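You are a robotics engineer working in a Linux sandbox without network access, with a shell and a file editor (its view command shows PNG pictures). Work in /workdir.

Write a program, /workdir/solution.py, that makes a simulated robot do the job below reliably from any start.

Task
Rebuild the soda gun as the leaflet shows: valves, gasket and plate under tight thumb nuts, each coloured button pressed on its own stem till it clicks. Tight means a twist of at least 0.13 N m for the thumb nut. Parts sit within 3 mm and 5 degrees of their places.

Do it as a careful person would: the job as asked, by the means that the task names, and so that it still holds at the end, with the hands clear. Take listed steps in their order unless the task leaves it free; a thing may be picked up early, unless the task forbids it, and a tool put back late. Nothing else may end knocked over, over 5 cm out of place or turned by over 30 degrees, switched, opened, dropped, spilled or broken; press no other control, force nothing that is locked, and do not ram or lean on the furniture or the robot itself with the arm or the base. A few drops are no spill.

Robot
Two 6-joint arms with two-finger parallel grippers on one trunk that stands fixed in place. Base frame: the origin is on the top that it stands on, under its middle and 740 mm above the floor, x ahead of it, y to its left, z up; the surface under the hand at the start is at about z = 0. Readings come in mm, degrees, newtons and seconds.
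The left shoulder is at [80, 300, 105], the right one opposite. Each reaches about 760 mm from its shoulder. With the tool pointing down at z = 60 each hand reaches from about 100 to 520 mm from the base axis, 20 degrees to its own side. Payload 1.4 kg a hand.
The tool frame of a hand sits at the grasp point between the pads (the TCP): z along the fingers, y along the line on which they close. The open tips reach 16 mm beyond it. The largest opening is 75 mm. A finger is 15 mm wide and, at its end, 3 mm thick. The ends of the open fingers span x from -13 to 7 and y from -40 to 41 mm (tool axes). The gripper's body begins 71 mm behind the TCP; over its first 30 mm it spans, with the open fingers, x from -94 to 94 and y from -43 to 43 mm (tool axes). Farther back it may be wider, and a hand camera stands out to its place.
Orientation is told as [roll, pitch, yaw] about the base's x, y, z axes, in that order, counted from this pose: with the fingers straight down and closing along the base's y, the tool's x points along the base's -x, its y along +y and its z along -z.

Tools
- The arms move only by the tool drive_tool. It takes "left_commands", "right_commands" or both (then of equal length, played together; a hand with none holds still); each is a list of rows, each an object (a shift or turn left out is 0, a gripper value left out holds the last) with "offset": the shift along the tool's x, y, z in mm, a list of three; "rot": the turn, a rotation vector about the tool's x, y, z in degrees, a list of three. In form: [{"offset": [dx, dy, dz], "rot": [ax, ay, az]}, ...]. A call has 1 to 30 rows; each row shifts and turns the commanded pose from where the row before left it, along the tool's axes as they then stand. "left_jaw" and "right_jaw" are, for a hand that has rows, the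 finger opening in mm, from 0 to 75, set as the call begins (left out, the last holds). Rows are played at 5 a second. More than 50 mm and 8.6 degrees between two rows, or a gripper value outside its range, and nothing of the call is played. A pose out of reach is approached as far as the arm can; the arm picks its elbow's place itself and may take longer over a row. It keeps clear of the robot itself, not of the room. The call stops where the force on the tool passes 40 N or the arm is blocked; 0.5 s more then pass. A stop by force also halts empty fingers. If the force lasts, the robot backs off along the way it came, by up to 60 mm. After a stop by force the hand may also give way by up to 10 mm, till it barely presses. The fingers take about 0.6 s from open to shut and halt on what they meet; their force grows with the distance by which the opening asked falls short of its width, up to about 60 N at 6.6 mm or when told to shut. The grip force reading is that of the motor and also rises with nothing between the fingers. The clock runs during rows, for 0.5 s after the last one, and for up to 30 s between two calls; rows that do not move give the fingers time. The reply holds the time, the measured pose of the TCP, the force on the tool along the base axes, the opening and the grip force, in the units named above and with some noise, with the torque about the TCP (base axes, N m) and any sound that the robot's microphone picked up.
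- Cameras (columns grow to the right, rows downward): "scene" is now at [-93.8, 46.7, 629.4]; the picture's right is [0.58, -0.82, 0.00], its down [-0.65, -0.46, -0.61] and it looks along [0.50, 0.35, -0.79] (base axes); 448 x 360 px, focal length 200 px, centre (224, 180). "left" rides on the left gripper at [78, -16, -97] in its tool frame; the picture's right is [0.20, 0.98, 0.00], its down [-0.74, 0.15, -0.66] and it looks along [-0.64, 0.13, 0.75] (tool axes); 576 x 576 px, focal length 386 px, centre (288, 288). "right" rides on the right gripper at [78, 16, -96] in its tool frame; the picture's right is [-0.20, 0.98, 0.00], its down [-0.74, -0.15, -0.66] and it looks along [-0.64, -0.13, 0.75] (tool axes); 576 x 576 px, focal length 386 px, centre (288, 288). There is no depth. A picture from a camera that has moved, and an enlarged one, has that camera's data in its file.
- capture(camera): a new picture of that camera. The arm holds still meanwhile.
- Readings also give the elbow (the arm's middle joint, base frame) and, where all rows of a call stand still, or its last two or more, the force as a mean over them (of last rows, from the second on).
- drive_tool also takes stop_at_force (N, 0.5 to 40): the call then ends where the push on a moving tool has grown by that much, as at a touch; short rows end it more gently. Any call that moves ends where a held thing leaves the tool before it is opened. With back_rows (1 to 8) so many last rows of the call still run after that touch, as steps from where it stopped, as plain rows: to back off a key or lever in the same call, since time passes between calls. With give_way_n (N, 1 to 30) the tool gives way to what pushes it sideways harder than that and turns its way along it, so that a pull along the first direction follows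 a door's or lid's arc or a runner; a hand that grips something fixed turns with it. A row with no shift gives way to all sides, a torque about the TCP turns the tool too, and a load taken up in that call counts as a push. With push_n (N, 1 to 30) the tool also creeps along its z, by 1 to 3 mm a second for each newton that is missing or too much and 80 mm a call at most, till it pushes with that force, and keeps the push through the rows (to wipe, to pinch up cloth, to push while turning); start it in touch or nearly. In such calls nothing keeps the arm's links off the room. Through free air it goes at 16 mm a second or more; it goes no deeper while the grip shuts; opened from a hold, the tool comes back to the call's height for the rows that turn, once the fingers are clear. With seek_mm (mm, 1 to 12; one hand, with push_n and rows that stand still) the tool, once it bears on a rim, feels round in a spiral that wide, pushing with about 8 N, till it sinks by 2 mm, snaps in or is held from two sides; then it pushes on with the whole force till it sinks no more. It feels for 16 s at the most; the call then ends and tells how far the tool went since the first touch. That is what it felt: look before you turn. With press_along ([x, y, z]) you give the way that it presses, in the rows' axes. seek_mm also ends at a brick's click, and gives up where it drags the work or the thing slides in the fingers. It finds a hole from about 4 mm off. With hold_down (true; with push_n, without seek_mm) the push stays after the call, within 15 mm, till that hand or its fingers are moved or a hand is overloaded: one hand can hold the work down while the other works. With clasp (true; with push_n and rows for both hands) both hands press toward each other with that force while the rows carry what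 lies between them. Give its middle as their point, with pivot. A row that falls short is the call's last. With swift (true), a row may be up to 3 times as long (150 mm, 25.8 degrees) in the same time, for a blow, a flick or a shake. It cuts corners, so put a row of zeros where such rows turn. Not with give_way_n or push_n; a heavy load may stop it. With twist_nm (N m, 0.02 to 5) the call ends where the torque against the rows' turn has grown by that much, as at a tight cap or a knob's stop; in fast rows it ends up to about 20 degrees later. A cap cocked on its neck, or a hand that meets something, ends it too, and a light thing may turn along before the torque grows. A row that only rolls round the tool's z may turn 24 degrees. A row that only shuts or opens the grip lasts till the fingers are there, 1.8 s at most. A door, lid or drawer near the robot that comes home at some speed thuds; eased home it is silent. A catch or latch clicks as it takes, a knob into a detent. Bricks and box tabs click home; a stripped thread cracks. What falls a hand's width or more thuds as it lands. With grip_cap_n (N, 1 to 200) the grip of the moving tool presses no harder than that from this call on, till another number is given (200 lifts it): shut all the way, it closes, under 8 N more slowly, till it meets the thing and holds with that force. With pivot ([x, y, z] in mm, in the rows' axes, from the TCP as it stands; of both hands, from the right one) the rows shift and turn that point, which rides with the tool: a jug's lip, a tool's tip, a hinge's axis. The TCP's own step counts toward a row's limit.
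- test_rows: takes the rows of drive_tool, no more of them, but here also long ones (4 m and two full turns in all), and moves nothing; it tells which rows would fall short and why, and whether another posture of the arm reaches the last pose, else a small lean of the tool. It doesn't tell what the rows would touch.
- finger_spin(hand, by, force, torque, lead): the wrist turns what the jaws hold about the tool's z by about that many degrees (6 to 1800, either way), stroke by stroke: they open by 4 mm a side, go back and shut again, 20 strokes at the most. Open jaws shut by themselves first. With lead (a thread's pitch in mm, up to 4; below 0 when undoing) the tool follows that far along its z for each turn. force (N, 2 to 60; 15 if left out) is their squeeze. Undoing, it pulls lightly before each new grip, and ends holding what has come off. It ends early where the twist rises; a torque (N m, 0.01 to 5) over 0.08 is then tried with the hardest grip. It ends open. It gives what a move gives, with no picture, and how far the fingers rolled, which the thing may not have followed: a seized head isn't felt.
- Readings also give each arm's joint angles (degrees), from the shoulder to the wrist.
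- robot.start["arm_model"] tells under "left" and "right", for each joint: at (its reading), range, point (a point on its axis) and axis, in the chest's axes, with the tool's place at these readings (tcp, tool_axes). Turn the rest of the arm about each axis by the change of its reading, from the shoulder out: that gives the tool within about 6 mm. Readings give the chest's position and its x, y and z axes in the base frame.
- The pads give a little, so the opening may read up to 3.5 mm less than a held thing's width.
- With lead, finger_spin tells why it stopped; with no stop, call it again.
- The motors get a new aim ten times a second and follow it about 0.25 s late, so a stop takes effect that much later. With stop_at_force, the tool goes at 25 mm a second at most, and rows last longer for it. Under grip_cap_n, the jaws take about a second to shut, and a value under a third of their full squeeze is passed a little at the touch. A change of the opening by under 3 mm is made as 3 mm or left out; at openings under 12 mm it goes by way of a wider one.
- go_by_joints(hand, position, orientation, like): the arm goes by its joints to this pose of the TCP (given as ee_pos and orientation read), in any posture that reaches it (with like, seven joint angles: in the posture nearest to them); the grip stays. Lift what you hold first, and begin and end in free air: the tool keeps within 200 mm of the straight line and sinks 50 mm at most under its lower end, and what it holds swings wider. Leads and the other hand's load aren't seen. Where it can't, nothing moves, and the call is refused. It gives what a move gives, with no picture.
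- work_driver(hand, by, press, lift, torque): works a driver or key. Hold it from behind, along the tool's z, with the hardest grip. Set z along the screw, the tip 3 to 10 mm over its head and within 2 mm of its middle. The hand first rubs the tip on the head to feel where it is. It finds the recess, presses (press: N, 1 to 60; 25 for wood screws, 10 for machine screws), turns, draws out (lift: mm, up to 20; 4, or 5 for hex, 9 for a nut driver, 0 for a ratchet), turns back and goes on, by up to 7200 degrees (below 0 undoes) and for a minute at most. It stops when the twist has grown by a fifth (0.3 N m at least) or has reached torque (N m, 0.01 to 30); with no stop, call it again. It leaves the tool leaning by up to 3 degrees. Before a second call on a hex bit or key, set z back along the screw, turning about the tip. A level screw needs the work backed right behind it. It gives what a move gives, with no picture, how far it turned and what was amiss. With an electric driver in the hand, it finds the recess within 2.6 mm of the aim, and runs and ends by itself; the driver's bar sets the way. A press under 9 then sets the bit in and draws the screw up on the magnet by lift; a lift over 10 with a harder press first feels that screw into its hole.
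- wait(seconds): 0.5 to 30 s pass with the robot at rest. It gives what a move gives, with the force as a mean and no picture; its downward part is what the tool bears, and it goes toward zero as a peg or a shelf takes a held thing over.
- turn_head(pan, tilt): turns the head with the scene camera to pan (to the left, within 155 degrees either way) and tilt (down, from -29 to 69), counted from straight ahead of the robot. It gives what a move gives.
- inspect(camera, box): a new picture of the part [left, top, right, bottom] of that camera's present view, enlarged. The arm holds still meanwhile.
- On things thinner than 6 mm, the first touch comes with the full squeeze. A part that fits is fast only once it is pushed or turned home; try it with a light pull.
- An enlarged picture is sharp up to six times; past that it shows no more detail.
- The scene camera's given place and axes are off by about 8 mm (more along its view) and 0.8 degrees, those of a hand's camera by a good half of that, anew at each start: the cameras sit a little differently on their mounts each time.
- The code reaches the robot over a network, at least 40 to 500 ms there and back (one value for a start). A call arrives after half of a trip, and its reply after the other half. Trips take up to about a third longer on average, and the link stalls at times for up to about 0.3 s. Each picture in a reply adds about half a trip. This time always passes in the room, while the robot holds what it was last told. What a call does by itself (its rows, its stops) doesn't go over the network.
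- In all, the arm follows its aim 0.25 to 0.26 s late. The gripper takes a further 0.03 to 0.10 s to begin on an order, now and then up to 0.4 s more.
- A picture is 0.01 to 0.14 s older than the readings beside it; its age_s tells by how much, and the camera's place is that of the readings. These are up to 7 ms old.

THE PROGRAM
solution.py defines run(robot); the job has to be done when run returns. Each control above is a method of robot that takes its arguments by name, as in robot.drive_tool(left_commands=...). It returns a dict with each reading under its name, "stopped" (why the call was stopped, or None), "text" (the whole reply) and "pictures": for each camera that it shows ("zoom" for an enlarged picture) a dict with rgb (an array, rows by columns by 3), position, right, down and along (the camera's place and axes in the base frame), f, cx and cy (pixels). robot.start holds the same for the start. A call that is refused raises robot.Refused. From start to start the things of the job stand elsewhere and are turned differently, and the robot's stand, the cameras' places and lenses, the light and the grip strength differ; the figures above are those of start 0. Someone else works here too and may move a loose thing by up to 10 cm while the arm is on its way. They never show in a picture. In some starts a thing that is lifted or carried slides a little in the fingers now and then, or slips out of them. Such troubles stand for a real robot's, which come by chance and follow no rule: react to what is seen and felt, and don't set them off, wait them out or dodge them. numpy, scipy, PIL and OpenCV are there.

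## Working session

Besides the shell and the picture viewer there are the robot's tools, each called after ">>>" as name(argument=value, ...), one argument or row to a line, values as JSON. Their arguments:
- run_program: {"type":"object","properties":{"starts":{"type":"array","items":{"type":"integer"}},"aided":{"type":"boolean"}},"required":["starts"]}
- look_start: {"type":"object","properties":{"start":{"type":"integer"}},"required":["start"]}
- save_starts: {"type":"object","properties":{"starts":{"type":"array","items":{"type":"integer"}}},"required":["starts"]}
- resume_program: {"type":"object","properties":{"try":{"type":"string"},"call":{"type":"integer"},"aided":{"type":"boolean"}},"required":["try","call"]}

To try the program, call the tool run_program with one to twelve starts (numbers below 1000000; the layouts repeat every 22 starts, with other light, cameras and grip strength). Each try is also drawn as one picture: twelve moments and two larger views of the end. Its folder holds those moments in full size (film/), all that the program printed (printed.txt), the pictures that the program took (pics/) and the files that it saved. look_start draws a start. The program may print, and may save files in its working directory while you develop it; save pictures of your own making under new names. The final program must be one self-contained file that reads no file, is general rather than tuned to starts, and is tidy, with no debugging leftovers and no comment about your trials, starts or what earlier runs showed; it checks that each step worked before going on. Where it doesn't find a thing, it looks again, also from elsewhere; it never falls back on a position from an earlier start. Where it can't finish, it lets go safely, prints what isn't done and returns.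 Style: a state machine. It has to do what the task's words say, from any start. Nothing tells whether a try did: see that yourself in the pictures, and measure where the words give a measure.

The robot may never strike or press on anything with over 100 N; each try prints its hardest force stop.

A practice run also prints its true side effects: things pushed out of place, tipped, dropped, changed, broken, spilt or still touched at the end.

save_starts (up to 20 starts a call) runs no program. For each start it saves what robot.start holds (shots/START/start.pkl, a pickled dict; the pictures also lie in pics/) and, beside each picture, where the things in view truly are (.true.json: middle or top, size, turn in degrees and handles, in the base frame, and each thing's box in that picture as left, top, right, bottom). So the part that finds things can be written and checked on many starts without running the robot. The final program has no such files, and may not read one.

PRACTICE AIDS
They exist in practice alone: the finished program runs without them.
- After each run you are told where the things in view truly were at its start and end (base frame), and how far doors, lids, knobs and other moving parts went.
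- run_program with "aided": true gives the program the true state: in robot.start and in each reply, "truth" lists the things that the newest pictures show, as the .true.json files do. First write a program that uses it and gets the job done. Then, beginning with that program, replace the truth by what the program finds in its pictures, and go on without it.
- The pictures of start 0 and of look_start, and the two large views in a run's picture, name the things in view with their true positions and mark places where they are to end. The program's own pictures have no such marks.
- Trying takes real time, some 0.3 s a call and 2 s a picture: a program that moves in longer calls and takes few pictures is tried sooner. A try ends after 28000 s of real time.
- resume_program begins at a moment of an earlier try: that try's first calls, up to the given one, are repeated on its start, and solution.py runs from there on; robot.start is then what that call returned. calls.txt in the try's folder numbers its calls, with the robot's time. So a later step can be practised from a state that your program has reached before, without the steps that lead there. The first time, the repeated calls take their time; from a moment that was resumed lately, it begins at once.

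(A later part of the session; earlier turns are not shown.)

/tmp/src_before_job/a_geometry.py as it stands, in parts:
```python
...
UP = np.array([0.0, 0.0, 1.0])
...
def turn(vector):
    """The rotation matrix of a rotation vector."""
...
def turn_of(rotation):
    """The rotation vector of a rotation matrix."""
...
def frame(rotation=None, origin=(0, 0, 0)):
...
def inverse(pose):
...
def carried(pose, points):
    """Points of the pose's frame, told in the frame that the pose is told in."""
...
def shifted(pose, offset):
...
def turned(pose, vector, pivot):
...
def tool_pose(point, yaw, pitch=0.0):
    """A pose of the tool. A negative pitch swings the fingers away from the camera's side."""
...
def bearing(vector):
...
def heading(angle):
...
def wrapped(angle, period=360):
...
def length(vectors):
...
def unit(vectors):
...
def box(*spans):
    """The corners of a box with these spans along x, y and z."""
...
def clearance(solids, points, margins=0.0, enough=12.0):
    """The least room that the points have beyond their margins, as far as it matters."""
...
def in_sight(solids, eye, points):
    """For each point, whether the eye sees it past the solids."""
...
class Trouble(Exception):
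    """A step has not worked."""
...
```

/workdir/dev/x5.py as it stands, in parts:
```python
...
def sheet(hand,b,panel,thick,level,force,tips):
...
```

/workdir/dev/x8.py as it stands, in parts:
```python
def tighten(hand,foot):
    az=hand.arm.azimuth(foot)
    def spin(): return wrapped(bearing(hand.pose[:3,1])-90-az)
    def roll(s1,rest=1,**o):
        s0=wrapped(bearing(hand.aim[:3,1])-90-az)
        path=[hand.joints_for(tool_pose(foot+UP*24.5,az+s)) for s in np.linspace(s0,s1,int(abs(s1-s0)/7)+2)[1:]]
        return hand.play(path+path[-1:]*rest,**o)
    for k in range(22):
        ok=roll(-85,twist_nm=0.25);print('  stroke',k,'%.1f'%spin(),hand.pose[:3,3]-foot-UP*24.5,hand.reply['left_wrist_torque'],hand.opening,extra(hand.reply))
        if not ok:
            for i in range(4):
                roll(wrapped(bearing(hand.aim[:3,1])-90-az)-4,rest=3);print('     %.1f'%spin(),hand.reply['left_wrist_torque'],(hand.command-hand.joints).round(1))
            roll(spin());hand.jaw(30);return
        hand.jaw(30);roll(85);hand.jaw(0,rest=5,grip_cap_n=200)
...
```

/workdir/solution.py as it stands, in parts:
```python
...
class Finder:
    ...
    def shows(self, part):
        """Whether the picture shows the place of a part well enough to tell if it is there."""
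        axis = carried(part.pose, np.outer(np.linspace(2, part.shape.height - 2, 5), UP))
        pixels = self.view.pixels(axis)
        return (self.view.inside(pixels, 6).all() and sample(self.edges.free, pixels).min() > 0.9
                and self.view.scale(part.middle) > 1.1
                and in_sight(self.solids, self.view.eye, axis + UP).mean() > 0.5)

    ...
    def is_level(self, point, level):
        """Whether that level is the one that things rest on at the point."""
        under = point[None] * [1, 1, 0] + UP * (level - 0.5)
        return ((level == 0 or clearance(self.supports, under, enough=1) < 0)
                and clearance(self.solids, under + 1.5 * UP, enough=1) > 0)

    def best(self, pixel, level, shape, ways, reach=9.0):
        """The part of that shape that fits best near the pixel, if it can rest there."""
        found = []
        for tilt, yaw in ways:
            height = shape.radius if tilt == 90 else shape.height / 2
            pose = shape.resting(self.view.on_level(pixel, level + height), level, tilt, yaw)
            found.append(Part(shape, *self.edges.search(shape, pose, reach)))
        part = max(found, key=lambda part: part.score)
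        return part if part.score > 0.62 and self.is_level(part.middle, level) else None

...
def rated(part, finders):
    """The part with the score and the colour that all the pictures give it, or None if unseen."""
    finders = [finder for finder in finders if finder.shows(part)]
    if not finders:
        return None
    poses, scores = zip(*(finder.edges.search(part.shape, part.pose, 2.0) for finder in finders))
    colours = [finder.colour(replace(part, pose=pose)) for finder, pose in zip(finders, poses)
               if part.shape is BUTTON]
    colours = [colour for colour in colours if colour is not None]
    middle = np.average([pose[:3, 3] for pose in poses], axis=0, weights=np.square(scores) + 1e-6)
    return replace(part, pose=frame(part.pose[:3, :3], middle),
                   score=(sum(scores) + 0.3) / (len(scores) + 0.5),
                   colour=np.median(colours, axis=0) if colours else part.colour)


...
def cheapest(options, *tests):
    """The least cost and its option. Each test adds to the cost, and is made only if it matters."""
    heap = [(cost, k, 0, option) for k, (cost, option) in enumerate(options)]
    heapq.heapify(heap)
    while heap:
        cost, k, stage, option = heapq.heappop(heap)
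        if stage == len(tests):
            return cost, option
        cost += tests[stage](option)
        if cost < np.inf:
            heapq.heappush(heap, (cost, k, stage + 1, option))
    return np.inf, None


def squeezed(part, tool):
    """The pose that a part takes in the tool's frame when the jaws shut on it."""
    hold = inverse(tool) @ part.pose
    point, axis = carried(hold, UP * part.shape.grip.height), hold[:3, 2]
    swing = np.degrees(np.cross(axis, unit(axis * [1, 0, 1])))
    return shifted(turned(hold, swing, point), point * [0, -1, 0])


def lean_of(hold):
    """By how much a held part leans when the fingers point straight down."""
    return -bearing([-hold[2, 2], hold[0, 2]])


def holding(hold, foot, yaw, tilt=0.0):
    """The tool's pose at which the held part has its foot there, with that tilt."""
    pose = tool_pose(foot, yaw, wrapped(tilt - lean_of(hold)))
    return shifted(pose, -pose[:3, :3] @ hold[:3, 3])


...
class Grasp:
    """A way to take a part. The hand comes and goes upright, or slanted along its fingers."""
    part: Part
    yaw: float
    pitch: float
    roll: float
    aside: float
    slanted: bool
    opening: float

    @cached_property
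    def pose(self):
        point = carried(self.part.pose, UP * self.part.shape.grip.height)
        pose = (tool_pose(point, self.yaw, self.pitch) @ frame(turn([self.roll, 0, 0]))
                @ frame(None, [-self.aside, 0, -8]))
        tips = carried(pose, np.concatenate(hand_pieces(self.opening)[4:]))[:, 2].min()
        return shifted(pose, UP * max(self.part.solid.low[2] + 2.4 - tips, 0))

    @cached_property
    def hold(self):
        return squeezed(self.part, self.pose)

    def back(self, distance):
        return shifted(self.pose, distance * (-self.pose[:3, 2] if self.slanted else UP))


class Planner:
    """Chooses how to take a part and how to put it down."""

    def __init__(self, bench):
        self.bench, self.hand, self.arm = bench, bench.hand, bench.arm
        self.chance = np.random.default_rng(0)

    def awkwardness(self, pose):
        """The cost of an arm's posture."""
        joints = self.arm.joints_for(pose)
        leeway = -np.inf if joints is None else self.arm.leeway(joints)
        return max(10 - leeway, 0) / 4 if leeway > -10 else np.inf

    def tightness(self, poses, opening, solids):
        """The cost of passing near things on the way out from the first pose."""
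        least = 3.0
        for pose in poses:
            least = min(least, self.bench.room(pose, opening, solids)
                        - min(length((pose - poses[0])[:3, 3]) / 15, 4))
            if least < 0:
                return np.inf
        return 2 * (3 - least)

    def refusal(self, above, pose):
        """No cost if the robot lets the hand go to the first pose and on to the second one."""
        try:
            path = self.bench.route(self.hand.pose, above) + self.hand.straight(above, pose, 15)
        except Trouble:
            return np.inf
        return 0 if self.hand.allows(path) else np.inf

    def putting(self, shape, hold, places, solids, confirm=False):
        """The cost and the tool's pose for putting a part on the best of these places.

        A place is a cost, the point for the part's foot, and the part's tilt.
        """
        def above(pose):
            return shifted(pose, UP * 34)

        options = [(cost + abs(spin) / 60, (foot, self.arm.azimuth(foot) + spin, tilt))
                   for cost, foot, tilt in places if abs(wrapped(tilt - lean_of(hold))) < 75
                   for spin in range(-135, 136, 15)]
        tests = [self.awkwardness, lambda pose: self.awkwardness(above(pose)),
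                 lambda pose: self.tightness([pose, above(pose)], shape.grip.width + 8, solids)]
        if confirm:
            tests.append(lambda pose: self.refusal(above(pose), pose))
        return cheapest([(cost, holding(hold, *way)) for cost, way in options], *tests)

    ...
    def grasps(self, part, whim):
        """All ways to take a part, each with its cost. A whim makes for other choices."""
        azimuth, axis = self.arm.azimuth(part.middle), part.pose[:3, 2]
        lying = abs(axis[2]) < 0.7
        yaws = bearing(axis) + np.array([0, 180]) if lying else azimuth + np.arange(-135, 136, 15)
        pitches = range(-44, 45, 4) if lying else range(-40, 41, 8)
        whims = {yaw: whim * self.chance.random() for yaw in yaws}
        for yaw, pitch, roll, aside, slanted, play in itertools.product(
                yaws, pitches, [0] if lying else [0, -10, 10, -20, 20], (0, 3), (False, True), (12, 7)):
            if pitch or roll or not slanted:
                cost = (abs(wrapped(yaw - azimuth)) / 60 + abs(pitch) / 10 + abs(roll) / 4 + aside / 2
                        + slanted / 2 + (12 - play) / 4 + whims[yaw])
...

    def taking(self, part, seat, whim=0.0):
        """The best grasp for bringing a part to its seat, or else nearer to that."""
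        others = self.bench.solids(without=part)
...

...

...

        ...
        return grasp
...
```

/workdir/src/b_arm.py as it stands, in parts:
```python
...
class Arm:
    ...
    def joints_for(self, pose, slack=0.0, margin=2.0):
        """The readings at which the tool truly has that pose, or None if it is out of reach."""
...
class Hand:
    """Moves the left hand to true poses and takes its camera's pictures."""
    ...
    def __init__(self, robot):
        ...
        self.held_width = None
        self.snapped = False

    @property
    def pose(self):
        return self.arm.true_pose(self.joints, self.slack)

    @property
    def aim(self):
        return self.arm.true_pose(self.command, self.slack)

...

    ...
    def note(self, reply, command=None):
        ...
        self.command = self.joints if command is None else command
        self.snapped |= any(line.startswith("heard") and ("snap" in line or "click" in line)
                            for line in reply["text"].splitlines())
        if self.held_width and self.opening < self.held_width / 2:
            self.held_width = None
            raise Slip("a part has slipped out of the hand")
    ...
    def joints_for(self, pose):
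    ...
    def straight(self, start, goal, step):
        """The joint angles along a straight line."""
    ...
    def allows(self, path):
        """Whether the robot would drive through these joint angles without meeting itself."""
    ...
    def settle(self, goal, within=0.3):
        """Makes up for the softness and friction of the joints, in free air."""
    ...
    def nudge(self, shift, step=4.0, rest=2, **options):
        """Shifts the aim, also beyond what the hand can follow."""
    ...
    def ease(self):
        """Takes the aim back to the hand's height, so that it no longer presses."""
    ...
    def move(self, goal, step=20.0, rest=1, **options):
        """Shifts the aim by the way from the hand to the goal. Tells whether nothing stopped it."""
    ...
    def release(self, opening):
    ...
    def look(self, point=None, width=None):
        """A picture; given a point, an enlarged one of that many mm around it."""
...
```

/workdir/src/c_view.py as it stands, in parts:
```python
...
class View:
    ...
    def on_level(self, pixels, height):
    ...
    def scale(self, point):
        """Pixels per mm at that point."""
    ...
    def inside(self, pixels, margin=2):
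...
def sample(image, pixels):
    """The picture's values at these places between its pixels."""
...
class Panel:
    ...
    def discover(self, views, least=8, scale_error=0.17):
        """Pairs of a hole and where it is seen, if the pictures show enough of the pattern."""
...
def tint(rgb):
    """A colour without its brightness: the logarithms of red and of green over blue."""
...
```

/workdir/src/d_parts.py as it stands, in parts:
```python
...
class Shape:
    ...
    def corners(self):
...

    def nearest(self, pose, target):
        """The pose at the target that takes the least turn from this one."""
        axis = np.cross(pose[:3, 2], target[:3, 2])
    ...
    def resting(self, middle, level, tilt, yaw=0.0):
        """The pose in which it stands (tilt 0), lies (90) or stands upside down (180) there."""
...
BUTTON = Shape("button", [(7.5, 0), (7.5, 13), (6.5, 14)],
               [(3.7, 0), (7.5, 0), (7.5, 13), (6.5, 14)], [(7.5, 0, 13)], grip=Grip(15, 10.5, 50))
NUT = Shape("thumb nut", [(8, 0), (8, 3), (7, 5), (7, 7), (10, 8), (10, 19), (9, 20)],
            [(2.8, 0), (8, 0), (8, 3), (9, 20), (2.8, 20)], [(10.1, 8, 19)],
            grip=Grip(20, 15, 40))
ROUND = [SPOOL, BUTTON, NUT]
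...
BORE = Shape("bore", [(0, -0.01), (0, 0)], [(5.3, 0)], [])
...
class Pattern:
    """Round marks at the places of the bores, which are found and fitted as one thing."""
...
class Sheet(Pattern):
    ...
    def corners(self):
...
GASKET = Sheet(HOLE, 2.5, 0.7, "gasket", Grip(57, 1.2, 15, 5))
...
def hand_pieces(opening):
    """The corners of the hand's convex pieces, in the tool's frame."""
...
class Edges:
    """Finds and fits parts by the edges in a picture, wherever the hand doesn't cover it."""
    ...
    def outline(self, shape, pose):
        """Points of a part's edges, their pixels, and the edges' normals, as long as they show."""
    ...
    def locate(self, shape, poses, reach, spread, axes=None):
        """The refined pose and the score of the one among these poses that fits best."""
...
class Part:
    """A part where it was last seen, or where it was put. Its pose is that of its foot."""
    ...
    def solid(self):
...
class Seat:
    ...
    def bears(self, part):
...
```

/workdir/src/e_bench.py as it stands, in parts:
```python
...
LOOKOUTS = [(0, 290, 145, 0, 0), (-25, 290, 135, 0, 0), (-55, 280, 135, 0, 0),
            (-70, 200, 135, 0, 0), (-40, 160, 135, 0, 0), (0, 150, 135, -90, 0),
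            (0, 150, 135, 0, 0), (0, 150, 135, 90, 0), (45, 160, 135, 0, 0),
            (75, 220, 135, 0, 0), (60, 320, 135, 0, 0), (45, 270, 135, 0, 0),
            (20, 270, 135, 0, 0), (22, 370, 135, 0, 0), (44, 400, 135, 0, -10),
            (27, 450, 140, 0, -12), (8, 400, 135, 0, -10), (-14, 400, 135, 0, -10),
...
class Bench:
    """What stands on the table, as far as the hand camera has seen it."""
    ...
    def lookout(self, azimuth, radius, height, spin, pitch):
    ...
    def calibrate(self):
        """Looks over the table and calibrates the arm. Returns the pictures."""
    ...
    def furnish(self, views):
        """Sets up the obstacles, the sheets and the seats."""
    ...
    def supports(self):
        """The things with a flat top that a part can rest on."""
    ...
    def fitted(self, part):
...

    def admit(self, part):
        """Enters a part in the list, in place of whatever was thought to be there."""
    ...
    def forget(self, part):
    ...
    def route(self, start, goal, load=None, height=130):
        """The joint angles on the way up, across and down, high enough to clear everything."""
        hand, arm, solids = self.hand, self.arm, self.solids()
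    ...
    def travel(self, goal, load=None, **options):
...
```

```bash
cd /workdir; python3 - <<'E'
def sub(path, old, new, count=1):
    s=open(path).read(); assert old in s, (path, old); open(path,'w').write(s.replace(old,new,count))
import pickle
D=pickle.load(open('/workdir/runs/022_start0/data.pkl','rb'))
print([repr(r['heard']) for n,name,k,r in D['log'] if 'heard' in r])
p='src/b_arm.py'
sub(p,'''        self.snapped |= any(line.startswith("heard") and ("snap" in line or "click" in line)
                            for line in reply["text"].splitlines())
        if self.held_width and self.opening < self.held_width / 2:
''','''        self.clicked |= any(sound in str(reply.get("heard")) for sound in ("snap", "click"))
        if self.held_width and (self.opening < self.held_width / 2 or "left the tool" in reply["text"]):
''')
sub(p,'self.snapped = False','self.clicked = False')
E
cat > src/f_finder.py <<'E'
# ------------------------------------------------------------------------------------ finder

UPRIGHT = [(0, 0)]
ANY_WAY = UPRIGHT + [(90, yaw) for yaw in range(0, 360, 10)] + [(180, 0)]


def by_score(parts):
    return sorted(filter(None, parts), key=lambda part: -part.score)


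class Finder:
    """Finds the parts in one picture."""

    def __init__(self, bench, view):
        self.bench, self.view, self.supports = bench, view, bench.supports()
        self.solids = self.supports + bench.fixtures
        self.edges = Edges(view, self.solids)

    def spots(self, known):
        """The pixels at which something small stands out that is none of the known parts."""
        busyness = self.edges.busyness()
        while busyness.max() > 0.13:
            pixel = np.array(np.unravel_index(busyness.argmax(), busyness.shape))[::-1]
            cv2.circle(busyness, pixel.tolist(), int(self.view.focal / 24), 0, -1)
            if not any(self.covers(part, pixel) for part in known() if part.shape in ROUND):
                yield pixel

    def shows(self, part):
        """Whether the picture shows the place of a part well enough to tell if it is there."""
        pixels = self.view.pixels(part.axis)
        return (self.view.inside(pixels, 6).all() and sample(self.edges.free, pixels).min() > 0.9
                and self.view.scale(part.middle) > 1.1
                and in_sight(self.solids, self.view.eye, part.axis + UP).mean() > 0.4)

    def covers(self, part, pixel):
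        reach = (part.shape.radius + 3) * self.view.scale(part.middle)
        return length(self.view.pixels(part.axis) - pixel).min() < reach

    def is_level(self, point, level):
        """Whether that level is the one that things rest on at the point."""
        under = point[None] * [1, 1, 0] + UP * (level - 0.5)
        return ((level == 0 or clearance(self.supports, under, enough=1) < 0)
                and clearance(self.solids, under + 1.5 * UP, enough=1) > 0)

    def best(self, pixel, level, shape, ways):
        """The part of that shape that fits best near the pixel, if it can rest there."""
        found = []
        for tilt, yaw in ways:
            height = shape.radius if tilt == 90 else shape.height / 2
            pose = shape.resting(self.view.on_level(pixel, level + height), level, tilt, yaw)
            found.append(Part(shape, *self.edges.search(shape, pose, 9)))
        part = by_score(found)[0]
        return part if self.is_level(part.middle, level) else None

    def candidates(self, pixel, shapes, ways, levels=None):
        """The parts that may be at a pixel, the likeliest first."""
        found = []
        for level in levels or {0, *(round(solid.high[2], 1) for solid in self.supports)}:
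            point = self.view.on_level(pixel, level + 9)
            if (length(point - self.bench.arm.foot) < 640 and self.view.scale(point) > 1.1
                    and any(self.is_level(self.view.on_level(pixel, level + h), level) for h in (5, 14, 23))
                    and in_sight(self.solids, self.view.eye, point)[0]):
                found += [self.best(pixel, level, shape, ways) for shape in shapes]
        return by_score(found)

    def sheets(self, sheet):
        """Where a sheet may lie, flat or aslant, as told by the pattern of its holes."""
        view = self.view
        for level in (3, 16, 40, 66, 88):
            pairs = replace(self.bench.covers[sheet], top=level).discover([view])
            if pairs:
                holes, middles = (np.array(points) for points in zip(*pairs))
                sights = np.ascontiguousarray(view.sights(view.pixels(middles))[:, :2])
                _, swing, shift = cv2.solvePnP(holes, sights, np.eye(3), None, flags=cv2.SOLVEPNP_IPPE)
                top = view.camera @ frame(cv2.Rodrigues(swing)[0], shift[:, 0])
                if top[2, 2] > 0.5 and -3 < top[2, 3] < 110:
                    yield Part(sheet, top @ frame(None, -UP * sheet.height))

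    def measure(self, part, reach=9):
        """The part as a close picture shows it, near its place and resting about as it did."""
        if part.shape not in ROUND:
            edges = Edges(self.view, self.bench.fixtures + self.bench.ledges)
            pose, score = edges.locate(part.shape, [part.pose], reach, [3, 3, 1, 1, 1, 3])
            red, green, _ = np.median(sample(self.view.rgb, self.view.pixels(carried(
                pose, box((-5, 5), (-28, 0, 28), [part.shape.height])))), axis=0)
            return replace(part, pose=pose, score=score * ((red > 1.6 * green) == (part.shape is GASKET)))
        swings = range(-24, 25, 6) if part.lying else [0]
        poses = [turned(part.pose, UP * swing, part.middle) for swing in swings]
        if part.tilt > 45:
            poses += [part.shape.flipped(pose) for pose in poses]
        pose, score = self.edges.locate(part.shape, poses, reach, [3, 3, 0.1, 0.1, 0.1, 5])
        part = replace(part, pose=pose, score=score)
        colour = self.colour(part)
        return part if colour is None else replace(part, colour=colour)

    def colour(self, part):
        """A button's colour beside that of the table, or None if too little of it is seen."""
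        if part.shape is not BUTTON:
            return None
        skin = replace(BUTTON, circles=[(7.5, 6.3), (7.5, 8.4), (7.5, 10.5), (5.9, 14)], sides=[])
        pixels = self.edges.outline(skin, part.pose)[1]
        pixels = pixels[self.view.inside(pixels) & (sample(self.edges.free, pixels) > 0.9)]
        if len(pixels) < 10:
            return None
        coarse = self.view.rgb[::4, ::4]
        table = coarse[length(tint(coarse) - tint(self.bench.table_colour)) < 0.08]
        table = np.median(table, axis=0) if len(table) > 100 else self.bench.table_colour
        share = np.log((np.median(sample(self.view.rgb, pixels), axis=0) + 12) / (table + 12))
        return np.r_[-np.diff(share), share.max()]


def rated(part, finders):
    """The part with the score and the colour that all the pictures give it, or None if unseen."""
    finders = [finder for finder in finders if finder.shows(part)]
    if not finders:
        return None
    poses, scores = zip(*(finder.edges.search(part.shape, part.pose, 2.0) for finder in finders))
    colours = [finder.colour(replace(part, pose=pose)) for finder, pose in zip(finders, poses)]
    colours = [colour for colour in colours if colour is not None]
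    middle = np.average([pose[:3, 3] for pose in poses], axis=0, weights=np.square(scores) + 1e-6)
    return replace(part, pose=frame(part.pose[:3, :3], middle),
                   score=(sum(scores) + 0.3) / (len(scores) + 0.5),
                   colour=np.median(colours, axis=0) if colours else None)


class Scout:
    """Keeps the bench's list of parts up to date, and measures what the hand works on."""

    def __init__(self, bench):
        self.bench, self.hand, self.arm = bench, bench.hand, bench.arm
        self.phantoms = []
        self.sheet_shifts = {}

    def take_stock(self, views):
        """Lists the round parts that stand upright in these pictures."""
        bench, finders = self.bench, [Finder(self.bench, view) for view in views]

        def admit(guesses):
            for part in by_score(rated(guess, finders) for guess in guesses):
                others = [other for other in bench.parts
                          if other.shape in ROUND and length(other.middle - part.middle) < 13]
                if part.score > 0.64 and all(other.score < part.score - 0.1 for other in others):
                    bench.parts = [other for other in bench.parts if other not in others] + [part]

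        admit(part for part in bench.sockets() if part.middle[2] < 30)
        for finder in finders:
            for pixel in finder.spots(lambda: [part for part in bench.parts if part.score > 0.8]):
                admit(part for part in finder.candidates(pixel, ROUND, UPRIGHT, [0, 3])[:2] if part.score > 0.62)

    def sight_gun(self):
        """Measures the gun from the two postures in which the sheets are laid on and hide it."""
        gun = self.bench.gun.pose
        for side in (-90, 90):
            self.bench.travel(tool_pose(gun[:3, 3] + 42 * UP, bearing(gun[:3, 0]) + side), left_jaw=70)
            pose, score = Edges(self.hand.look(gun[:3, 3], 130)).locate(
                Pattern(BORE), [gun], 4, [2, 2, 1, 0.2, 0.2, 0.5])
            self.sheet_shifts[side] = pose @ inverse(gun) if score > 0.6 else frame()

    def close_look(self, part):
        return Finder(self.bench, self.hand.look(part.middle, part.shape.frame_width))

    def confirm(self, part, reach=9):
        """Looks closely at a part and notes where it is. Returns it, or None if it isn't seen."""
        seen = self.close_look(part).measure(part, reach)
        if seen.score < 0.6:
            return None
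        self.bench.forget(part)
        self.bench.admit(seen)
        return seen

    def identify(self, guess):
        """Looks closely at what may be a part, and notes what it is. Returns the part or None."""
        finder, guesses = self.close_look(guess), [guess]
        if guess.shape in ROUND:
            guesses += finder.candidates(finder.view.pixels(guess.middle), ROUND, ANY_WAY)[:3]
        sockets = [part for part in self.bench.sockets() if length(part.middle - guess.middle) < 20]
        part = by_score([finder.measure(part) for part in guesses]
                        + [finder.measure(part, 2) for part in sockets])[0]
        if part.score < 0.75 or self.bench.fitted(part):
            self.phantoms.append(guess)
            return None
        self.bench.admit(part)
        return part

    def glance(self, point):
        """Makes sure that nothing unknown stands near a point where the fingers are to go."""
        finder = Finder(self.bench, self.hand.look())
        for pixel in finder.spots(lambda: self.bench.parts + self.phantoms):
            if length(finder.view.on_level(pixel, 10) - point) < 70:
                for guess in finder.candidates(pixel, ROUND, UPRIGHT, [0, 3])[:1]:
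                    if guess.score > 0.7:
                        self.identify(guess)

    def scan(self, seat, least, known):
        """Looks closely at each thing in view that may be the seat's part, till that is found."""
        bench, shape, finder = self.bench, seat.shape, Finder(self.bench, self.hand.look())
        guesses = [Part(shape, part.pose, finder.edges.search(shape, part.pose, 2)[1])
                   for part in bench.sockets() if finder.shows(part)]
        if shape in ROUND:
            for pixel in finder.spots(known):
                guesses += finder.candidates(pixel, [shape], ANY_WAY)[:1]
        else:
            guesses += finder.sheets(shape)
        for guess in by_score(guesses):
            if guess.score > least and not any(
                    other.shape in ROUND and length(other.middle - guess.middle) < 8 for other in known()):
                self.identify(guess)
                if bench.parts_for(seat):
                    return True
        return False

    def search(self, seat, point, tour):
        """Seeks the part for a seat, first around the point. Later tours doubt what is known."""
        bench, azimuth = self.bench, self.arm.azimuth(point)
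        before = list(bench.parts) if tour else []
        self.phantoms = []

        def known():
            return self.phantoms + [part for part in bench.parts if part not in before or bench.fitted(part)]

        radius = np.clip(length((point - self.arm.foot)[:2]), 150, 440)
        nearby = [(azimuth, radius, 135, spin, 0) for spin in (0, -85, 85)]
        afar = sorted(LOOKOUTS, key=lambda place: length(self.arm.foot + heading(place[0]) * place[1] - point))
        for azimuth, radius, height, spin, pitch in nearby + afar:
            spin = np.clip(spin + 25 * tour * (-1) ** tour, -105, 105)
            bench.travel(bench.lookout(azimuth, radius, height, spin, pitch), left_jaw=4)
            if self.scan(seat, 0.55 - 0.08 * tour, known):
                return True
        return False

    def gauge(self, part, hold):
        """The pose that the held part has in the tool's frame, or None if it isn't seen there."""
        shape = part.shape
        view = self.hand.look(carried(self.hand.pose @ hold, UP * shape.height / 2), shape.frame_width)
        edges, axes, pose = Edges(view), view.tool[:3, :3], view.tool @ hold
        spread = [2, 0.3, 2, 0.5, 5, 0.1] if shape in ROUND else [2, 1, 2, 1, 4, 1]
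        swings = [turned(pose, axes[:, 1] * swing, carried(pose, UP * shape.grip.height))
                  for swing in (0, -6, 6, -12, 12, -20, 20, -30, 30, -42, 42)]
        pose, score = max((edges.locate(shape, poses, reach, spread, axes)
                           for poses, reach in (([pose], 3), (swings, 9))), key=lambda found: found[1])
        return inverse(view.tool) @ pose if score > 0.5 else None

    def rim(self, seat, held):
        """The pose at which the held part meets the gun, as seen from the hand's posture."""
        if seat.mark is None:
            side = 90 if self.hand.pose[:3, 1] @ seat.pose[:3, 0] < 0 else -90
            return self.sheet_shifts[side] @ seat.rim
        edges = Edges(self.hand.look(seat.rim[:3, 3], 45), [held.solid])
        pose, score = edges.locate(seat.mark, [seat.rim], 2.5, [2, 2, 0.1, 0.1, 0.1, 0.1])
        return pose if score > 0.6 else seat.rim


E
python3 - <<'E'
def sub(path, old, new, count=1):
    s=open(path).read(); assert old in s, (path, old); open(path,'w').write(s.replace(old,new,count))
p='/workdir/src/d_parts.py'
sub(p,'''    def nearest(self, pose, target):
        """The pose at the target''','''    def flipped(self, pose):
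        return pose @ frame(turn([0, 180, 0]), UP * self.height)

    def nearest(self, pose, target):
        """The pose at the target''')
sub(p,'''    @property
    def tilt(self):''','''    @property
    def axis(self):
        """Points along its axis."""
        return carried(self.pose, np.outer(np.linspace(0.05, 0.95, 7) * self.shape.height, UP))

    @property
    def tilt(self):''')
p='/workdir/src/e_bench.py'
sub(p,'''    def admit(self, part):''','''    def parts_for(self, seat):
        """The parts that can go on a seat, the most promising first."""
        parts = [part for part in self.parts if part.kind == seat.kind and not any(
            other.bears(part) for other in self.seats if other is not seat and other.kind == seat.kind)]
        return sorted(parts, key=lambda part: (not seat.bears(part), part.attempts, part.tilt > 20, -part.score))

    def admit(self, part):''')
E
cat > src/g_planner.py <<'E'
# ----------------------------------------------------------------------------------- planner

LOOK_BACK = 45.0
HOVER = 14.0


def cheapest(options, *tests):
    """The least cost and its option. Each test adds to the cost, and is made only if it matters."""
    heap = [(cost, k, 0, option) for k, (cost, option) in enumerate(options)]
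    heapq.heapify(heap)
    while heap:
        cost, k, stage, option = heapq.heappop(heap)
        if stage == len(tests):
            return cost, option
        cost += tests[stage](option)
        if cost < np.inf:
            heapq.heappush(heap, (cost, k, stage + 1, option))
    return np.inf, None


def squeezed(part, tool):
    """The pose that a part takes in the tool's frame when the jaws shut on it."""
    hold = inverse(tool) @ part.pose
    point, axis = carried(hold, UP * part.shape.grip.height), hold[:3, 2]
    swing = np.degrees(np.cross(axis, unit(axis * [1, 0, 1])))
    return shifted(turned(hold, swing, point), point * [0, -1, 0])


def lean_of(hold):
    """By how much a held part leans when the fingers point straight down."""
    return -bearing([-hold[2, 2], hold[0, 2]])


def holding(hold, foot, yaw, tilt=0.0):
    """The tool's pose at which the held part has its foot there, with that tilt."""
    pose = tool_pose(foot, yaw, wrapped(tilt - lean_of(hold)))
    return shifted(pose, -pose[:3, :3] @ hold[:3, 3])


@dataclass(eq=False)
class Grasp:
    """A way to take a part. The hand comes and goes upright, or slanted along its fingers.

    The yaw counts from the way that the part points, unless it is round and stands.
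    """
    part: Part
    yaw: float
    pitch: float
    roll: float
    aside: float
    slanted: bool
    opening: float

    @cached_property
    def pose(self):
        part = self.part
        if part.shape not in ROUND:
            pose = part.pose @ tool_pose([0, self.aside, -2], self.yaw, self.pitch) @ frame(None, -16 * UP)
            floor = 0.0
        else:
            yaw = self.yaw + part.lying * bearing(part.pose[:3, 2])
            pose = (tool_pose(carried(part.pose, UP * part.shape.grip.height), yaw, self.pitch)
                    @ frame(turn([self.roll, 0, 0])) @ frame(None, [-self.aside, 0, -8]))
            floor = part.solid.low[2] + 2.4
        tips = carried(pose, np.concatenate(hand_pieces(self.opening)[4:]))[:, 2].min()
        return shifted(pose, UP * max(floor - tips, 0))

    @cached_property
    def hold(self):
        return squeezed(self.part, self.pose)

    def back(self, distance):
        return shifted(self.pose, distance * (-self.pose[:3, 2] if self.slanted else UP))


class Planner:
    """Chooses how to take a part and how to put it down."""

    def __init__(self, bench):
        self.bench, self.hand, self.arm = bench, bench.hand, bench.arm
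        self.chance = np.random.default_rng(0)

    def awkwardness(self, pose):
        """The cost of an arm's posture."""
        joints = self.arm.joints_for(pose)
        leeway = -np.inf if joints is None else self.arm.leeway(joints)
        return max(10 - leeway, 0) / 4 if leeway > -10 else np.inf

    def tightness(self, poses, opening, solids):
        """The cost of passing near things on the way out from the first pose."""
        least = 3.0
        for pose in poses:
            least = min(least, self.bench.room(pose, opening, solids)
                        - min(length((pose - poses[0])[:3, 3]) / 15, 4))
            if least < 0:
                return np.inf
        return 2 * (3 - least)

    def refusal(self, above, pose):
        """No cost if the robot lets the hand go to the first pose and on to the second one."""
        try:
            path = self.bench.route(self.hand.pose, above) + self.hand.straight(above, pose, 15)
        except Trouble:
            return np.inf
        return 0 if self.hand.allows(path) else np.inf

    def putting(self, shape, hold, places, solids, confirm=False):
        """The cost and the tool's pose for putting a part on the best of these places.

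        A place is a cost, an upright pose for the part's foot, and the part's tilt.
        """
        def above(pose, height=34):
            return shifted(pose, UP * height)

        options = []
        for cost, place, tilt in places:
            azimuth = self.arm.azimuth(place[:3, 3])
            spins = (range(-135, 136, 15) if shape in ROUND
                     else wrapped(bearing(place[:3, 0]) + np.array([-90, 90]) - azimuth))
            options += [(cost + abs(spin) / 60, holding(hold, place[:3, 3], azimuth + spin, tilt))
                        for spin in spins if abs(wrapped(tilt - lean_of(hold))) < 75]
        tests = [self.awkwardness, lambda pose: self.awkwardness(above(pose)),
                 lambda pose: self.tightness([above(pose, shape.grip.overhang), above(pose)],
                                             shape.grip.width + 8, solids)]
        if confirm:
            tests.append(lambda pose: self.refusal(above(pose), pose))
        return cheapest(options, *tests)

    def spare_places(self, part, solids):
        """Places for a part that has to be taken anew on its way: a sheet's rest, or free table."""
        if part.shape not in ROUND:
            panel = self.bench.covers[part.shape]
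            return [(8, part.pose if panel.pose is None else shifted(panel.footing, 12 * UP), 0)]
        points = [self.arm.foot + radius * heading(azimuth)
                  for radius in range(170, 420, 30) for azimuth in range(-70, 71, 7)]
        rooms = [clearance(solids, point + np.outer([8, 30], UP), enough=60) for point in points]
        best = np.argsort(-np.array(rooms) + 8 * self.chance.random(len(points)))[:4]
        ways = [(8, 0, 0)] + [(cost, side * tilt, part.shape.radius) for side in (-1, 1)
                              for cost, tilt in ((20, 90), (22, 105)) if part.tilt > tilt - 45]
        return [(cost, frame(None, points[k] + UP * height), tilt) for k in best for cost, tilt, height in ways]

    def grasps(self, part, whim):
        """All ways to take a part, each with its cost. A whim makes for other choices."""
        azimuth = self.arm.azimuth(part.middle)
        if part.shape not in ROUND:
            facing, ways = bearing(part.pose[:3, 0]), [(-90, 90), range(-24, 25, 8), [0], (0, -14, 14, -28, 28)]
        elif part.lying:
            facing, ways = bearing(part.pose[:3, 2]), [(0, 180), range(-44, 45, 4), [0], (0, 3)]
        else:
            facing, ways = 0, [azimuth + np.arange(-135, 136, 15), range(-40, 41, 8), (0, -10, 10, -20, 20), (0, 3)]
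        whims = {yaw: whim * self.chance.random() for yaw in ways[0]}
        for yaw, pitch, roll, aside, slanted, play in itertools.product(*ways, (False, True), (12, 7)):
            if pitch or roll or not slanted:
                cost = (abs(wrapped(facing + yaw - azimuth)) / 60 + abs(pitch) / 10 + abs(roll) / 4
                        + abs(aside) / 2 + slanted / 2 + (12 - play) / 4 + whims[yaw])
                yield cost, Grasp(part, yaw, pitch, roll, aside, slanted, part.shape.grip.width + play)

    def taking(self, part, seat, whim=0.0):
        """The best grasp for bringing a part to its seat, or else nearer to that."""
        others = self.bench.solids(without=part)
        places, known = [(0, seat.pose, 0)] + self.spare_places(part, others), {}

        def blindness(grasp):
            eye = (grasp.back(LOOK_BACK) @ self.arm.mount)[:3, 3]
            share = in_sight(others, eye, part.axis + UP).mean()
            return 4 * (1 - share) if share > 0.4 else np.inf

        def way_out(grasp):
            poses = [grasp.back(distance) for distance in (part.shape.grip.overhang, 15, 30, LOOK_BACK)]
            poses += [shifted(poses[-1], UP * rise) for rise in (25, 50) if poses[-1][2, 3] + rise < 130]
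            load = carried(grasp.hold, part.shape.corners())
            if grasp.slanted and any(clearance(others, carried(grasp.back(distance), load)) < 0.5
                                     for distance in (4, 15, 30)):
                return np.inf
            return self.tightness(poses, grasp.opening, others + [part.solid] * (part.shape in ROUND))

        def onward(grasp):
            key = round(lean_of(grasp.hold)), *grasp.hold[:3, 3].round()
            if key not in known:
                known[key] = self.putting(part.shape, grasp.hold, places, others)[0]
            return known[key]

        grasp = cheapest(self.grasps(part, whim), lambda grasp: self.awkwardness(grasp.pose),
                         lambda grasp: self.awkwardness(grasp.back(LOOK_BACK)), blindness, way_out, onward,
                         lambda grasp: self.refusal(grasp.back(LOOK_BACK), grasp.pose))[1]
        if grasp is None:
            raise Trouble(f"there is no way to take the {part.kind}")
        return grasp


E
cat > src/h_job.py <<'E'
# --------------------------------------------------------------------------------------- job

class Job:
    """The state machine. Each state is a method that does one step and returns the next state."""

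    SETBACKS = 14
    TOURS = 3
    # Where to aim beside the measured place, along the hand's x and y, each time a part has not gone in.
    OFFSETS = [(0, 0), (0, 0), (1.5, 0), (-1.5, 0), (0, 1.5), (0, -1.5), (3, 0), (-3, 0)]
    STROKES = 30
    TIGHT_NM = 0.3

    def __init__(self, robot):
        self.robot = robot
        self.hand = Hand(robot)
        self.bench = Bench(self.hand)
        self.planner, self.scout = Planner(self.bench), Scout(self.bench)
        self.seat = self.part = self.grasp = self.hold = self.goal = self.way_out = None
        self.last_place = None
        self.setbacks = self.tours = self.misses = 0

    def run(self, state):
        while state is not None:
            try:
                state = state()
            except (Trouble, self.robot.Refused) as trouble:
                state = self.setback(trouble)

    @property
    def held(self):
        """The part where the hand now holds it."""
        return replace(self.part, pose=self.hand.pose @ self.hold)

    # States that find the work.

    def survey(self):
        """Calibrates the arm, and finds the gun and the parts."""
        views = self.bench.calibrate()
        self.bench.furnish(views)
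        self.scout.take_stock(views)
        self.scout.sight_gun()
        return self.choose

    def choose(self):
        """Takes up the leaflet's first step that is not done, and picks a part for it."""
        seat = next((seat for seat in self.bench.seats if not seat.done), None)
        if seat is None:
            return self.finish
        if seat is not self.seat:
            self.seat, self.setbacks, self.tours = seat, 0, 0
            self.last_place = seat.pose[:3, 3] if self.last_place is None else self.last_place
        parts = self.bench.parts_for(seat)
        if not parts:
            return self.search
        self.part = parts[0]
        return self.check if seat.bears(self.part) else self.approach

    def search(self):
        """Looks for a part that is not where it was, or has not been seen yet."""
        if self.scout.search(self.seat, self.last_place, self.tours):
            return self.choose
        self.tours += 1
        if self.tours < self.TOURS:
            return self.search
        print(f"No {self.seat.kind} is to be found.")
        return self.finish

    # States that fetch a part.

    def approach(self):
        """Chooses a grasp and goes to where the part is seen from just short of it."""
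        self.part.attempts += 1
        self.grasp = self.planner.taking(self.part, self.seat, whim=1.5 * self.setbacks)
        self.bench.travel(self.grasp.back(LOOK_BACK), left_jaw=self.grasp.opening)
        return self.aim

    def aim(self):
        """Looks whether the part is still there, and whether the grasp still suits it."""
        planned = self.grasp
        self.scout.glance(self.part.middle)
        seen = self.scout.confirm(self.part)
        if seen is None:
            self.lose(self.part)
            raise Trouble(f"the {self.seat.kind} is not where it was")
        self.part, self.grasp = seen, replace(planned, part=seen)
        change = inverse(planned.pose) @ self.grasp.pose
        room = self.bench.room(self.grasp.back(seen.shape.grip.overhang), planned.opening,
                               self.bench.solids(without=seen))
        if (seen.kind != self.seat.kind or room < -0.7 or length(change[:3, 3]) > 10
                or length(turn_of(change[:3, :3])) > 10 or abs(seen.tilt - planned.part.tilt) > 10):
            raise Trouble(f"the {self.seat.kind} calls for another grasp")
        return self.take

    def take(self):
        """Goes down, grips the part and lifts it."""
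        hand, grasp, grip = self.hand, self.grasp, self.part.shape.grip
        self.way_out = grasp.back(LOOK_BACK)
        hand.reach(grasp.back(10))
        hand.reach(grasp.pose)
        hand.grip(grip.width, grip.force)
        self.hold, self.misses = squeezed(self.part, hand.pose), 0
        self.bench.forget(self.part)
        hand.move(self.way_out, step=8)
        self.way_out = None
        return self.carry

    def carry(self):
        """Brings the part over its seat, if it can go on as it is held."""
        self.goal = self.planner.putting(self.part.shape, self.hold, [(0, self.seat.pose, 0)],
                                         self.bench.solids(), confirm=True)[1]
        if self.goal is None or self.misses >= len(self.OFFSETS):
            return self.put_aside
        self.hover(self.seat.depth + HOVER)
        return self.gauge

    def gauge(self):
        """Measures how the part sits in the fingers."""
        hold = self.scout.gauge(self.part, self.hold)
        if hold is None:
            return self.put_aside
        slid = abs(wrapped(lean_of(hold) - lean_of(self.hold))) > 6 or length((hold - self.hold)[:3, 3]) > 5
        self.hold = hold
        return self.carry if slid else self.insert

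    def put_aside(self):
        """Sets the part down, so that it can be taken anew."""
        hand, solids = self.hand, self.bench.solids()
        places = self.planner.spare_places(self.held, solids)
        self.goal = self.planner.putting(self.part.shape, self.hold, places, solids, confirm=True)[1]
        if self.goal is None:
            raise Trouble(f"there is no place to put the {self.seat.kind} down")
        self.hover(30)
        hand.reach(shifted(self.goal, 8 * UP))
        hand.nudge(-12 * UP, step=2)
        self.last_place = self.held.middle
        self.let_go()
        self.setbacks += 1
        return self.search if self.setbacks < self.SETBACKS else self.finish

    # States that fit a part.

    def insert(self):
        """Lines the part up with its seat and lowers it, feeling whether it goes in."""
        hand, seat = self.hand, self.seat
        rim = self.scout.rim(seat, self.held)
        goal = seat.shape.nearest(self.held.pose, rim) @ inverse(self.hold)
        goal = shifted(goal, turn(UP * (bearing(goal[:3, 1]) - 90)) @ [*self.OFFSETS[self.misses], 0])
        self.way_out = shifted(goal, HOVER * UP)
        hand.reach(shifted(goal, 3 * UP), within=0.3)
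        for way, sunk in ((12, 3.5), (seat.depth, seat.depth - 4.5)):
            hand.nudge(-UP * way, step=2)
            if (goal - hand.pose)[2, 3] < sunk:
                self.misses += 1
                raise Trouble(f"the {seat.kind} has not gone in")
        if seat.shape is BUTTON:
            return self.press
        self.let_go()
        self.bench.admit(replace(self.part, pose=seat.pose))
        return self.check

    def press(self):
        """Presses the held button on its stem till it clicks."""
        hand = self.hand
        while not hand.clicked and hand.overdrive < 50 and hand.nudge(-5 * UP, step=2):
            pass
        clicked = hand.clicked
        self.let_go()
        self.bench.admit(replace(self.part, pose=self.seat.pose))
        self.seat.fast = clicked
        return self.check

    def check(self):
        """Looks whether the part sits on its seat, if need be from other sides."""
        bench, seat = self.bench, self.seat
        place = seat.pose[:3, 3]
        self.part = bench.parts_for(seat)[0]
        for spin in (None, 0, -70, 70):
            if spin is not None:
                bench.travel(tool_pose(place * [1, 1, 0] + 125 * UP, bench.arm.azimuth(place) + spin), left_jaw=60)
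            seen = self.scout.seated(seat)
            if seen is not None:
                break
        else:
            self.lose(self.part)
            raise Trouble(f"the {seat.kind} is not on its seat")
        bench.admit(replace(self.part, pose=seen.pose))
        if seat.shape in (NUT, BUTTON) and not seat.fast:
            return self.regrip
        seat.done = True
        print(f"The {seat.kind} is in place.")
        return self.choose

    def regrip(self):
        """Takes a nut or a button that sits loose on its seat from straight above."""
        hand, seat, grip = self.hand, self.seat, self.seat.shape.grip
        place = seat.pose[:3, 3]
        pose = tool_pose(place + UP * (grip.height + (2.5 if seat.shape is NUT else 8)),
                         self.bench.arm.azimuth(place) + (85 if seat.shape is NUT else 0))
        self.goal, self.way_out = pose, shifted(pose, 30 * UP)
        self.bench.travel(self.way_out, left_jaw=grip.width + 10)
        hand.reach(pose)
        if seat.shape is NUT:
            return self.tighten
        hand.grip(grip.width, grip.force)
        self.hold = inverse(hand.pose) @ seat.pose
        return self.press

    def tighten(self):
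        """Screws the nut down stroke by stroke, till it bears the twist asked for."""
        hand, start = self.hand, self.goal

        def stroke(angle):
            return shifted(turned(start, -UP * angle, start[:3, 3]), -4 * UP)

        def twist():
            return abs(hand.reply["left_wrist_torque"][2])

        for _ in range(self.STROKES):
            hand.grip(NUT.grip.width, 200)
            if not hand.move(stroke(170), twist_nm=0.25):
                for _ in range(7):
                    aim = hand.aim
                    hand.play([hand.joints_for(turned(aim, -4 * UP, aim[:3, 3]))] * 4)
                    self.seat.fast = twist() >= self.TIGHT_NM
                    if self.seat.fast:
                        hand.play([hand.joints] * 2)
                        self.let_go()
                        return self.check
            hand.release(NUT.grip.width + 10)
            hand.move(start)
            hand.settle(start, within=1.0)
        raise Trouble("the thumb nut does not get tight")

    # States that deal with trouble, and the end.

    def setback(self, trouble):
        print(f"Setback: {trouble}.")
        self.setbacks += 1
        if isinstance(trouble, Slip) and self.way_out is not self.goal:
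            self.lose(self.held)
        return self.recover if self.setbacks < self.SETBACKS else self.finish

    def recover(self):
        """Backs the hand away from what it worked on, and goes on from how things now stand."""
        hand, way_out, self.way_out = self.hand, self.way_out, None
        if way_out is not None:
            hand.ease()
            if not hand.held_width:
                hand.release(self.seat.shape.grip.width + 8)
            hand.move(way_out, step=8)
        if not self.bench.seats:
            return self.survey
        return self.carry if hand.held_width else self.choose

    def finish(self):
        """Puts down what the hand may hold, takes the hand clear and tells what is left to do."""
        steps = [self.recover, self.put_aside] if self.hand.held_width else [self.recover]
        for step in steps + [lambda: self.bench.travel(self.bench.lookout(0, 190, 150, 0, 0), left_jaw=40)]:
            with suppress(Trouble, self.robot.Refused):
                step()
        left = [seat.kind for seat in self.bench.seats if not seat.done] if self.bench.seats else ["everything"]
        print("Not done: " + ", ".join(left) + "." if left else "The soda gun is rebuilt.")

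    # Moves that several states share.

    def hover(self, height):
        """Carries the part to that height over the goal."""
        self.bench.travel(shifted(self.goal, UP * height), carried(self.hold, self.part.shape.corners()))

    def let_go(self):
        self.hand.ease()
        self.hand.release(self.part.shape.grip.width + 8)
        self.hand.nudge(30 * UP, step=10, rest=1)
        self.way_out = None

    def lose(self, part):
        self.last_place, self.tours = part.middle, 0
        self.bench.forget(self.part)


def run(robot):
    job = Job(robot)
    job.run(job.survey)
E
```

```text
["'snap'"]
```

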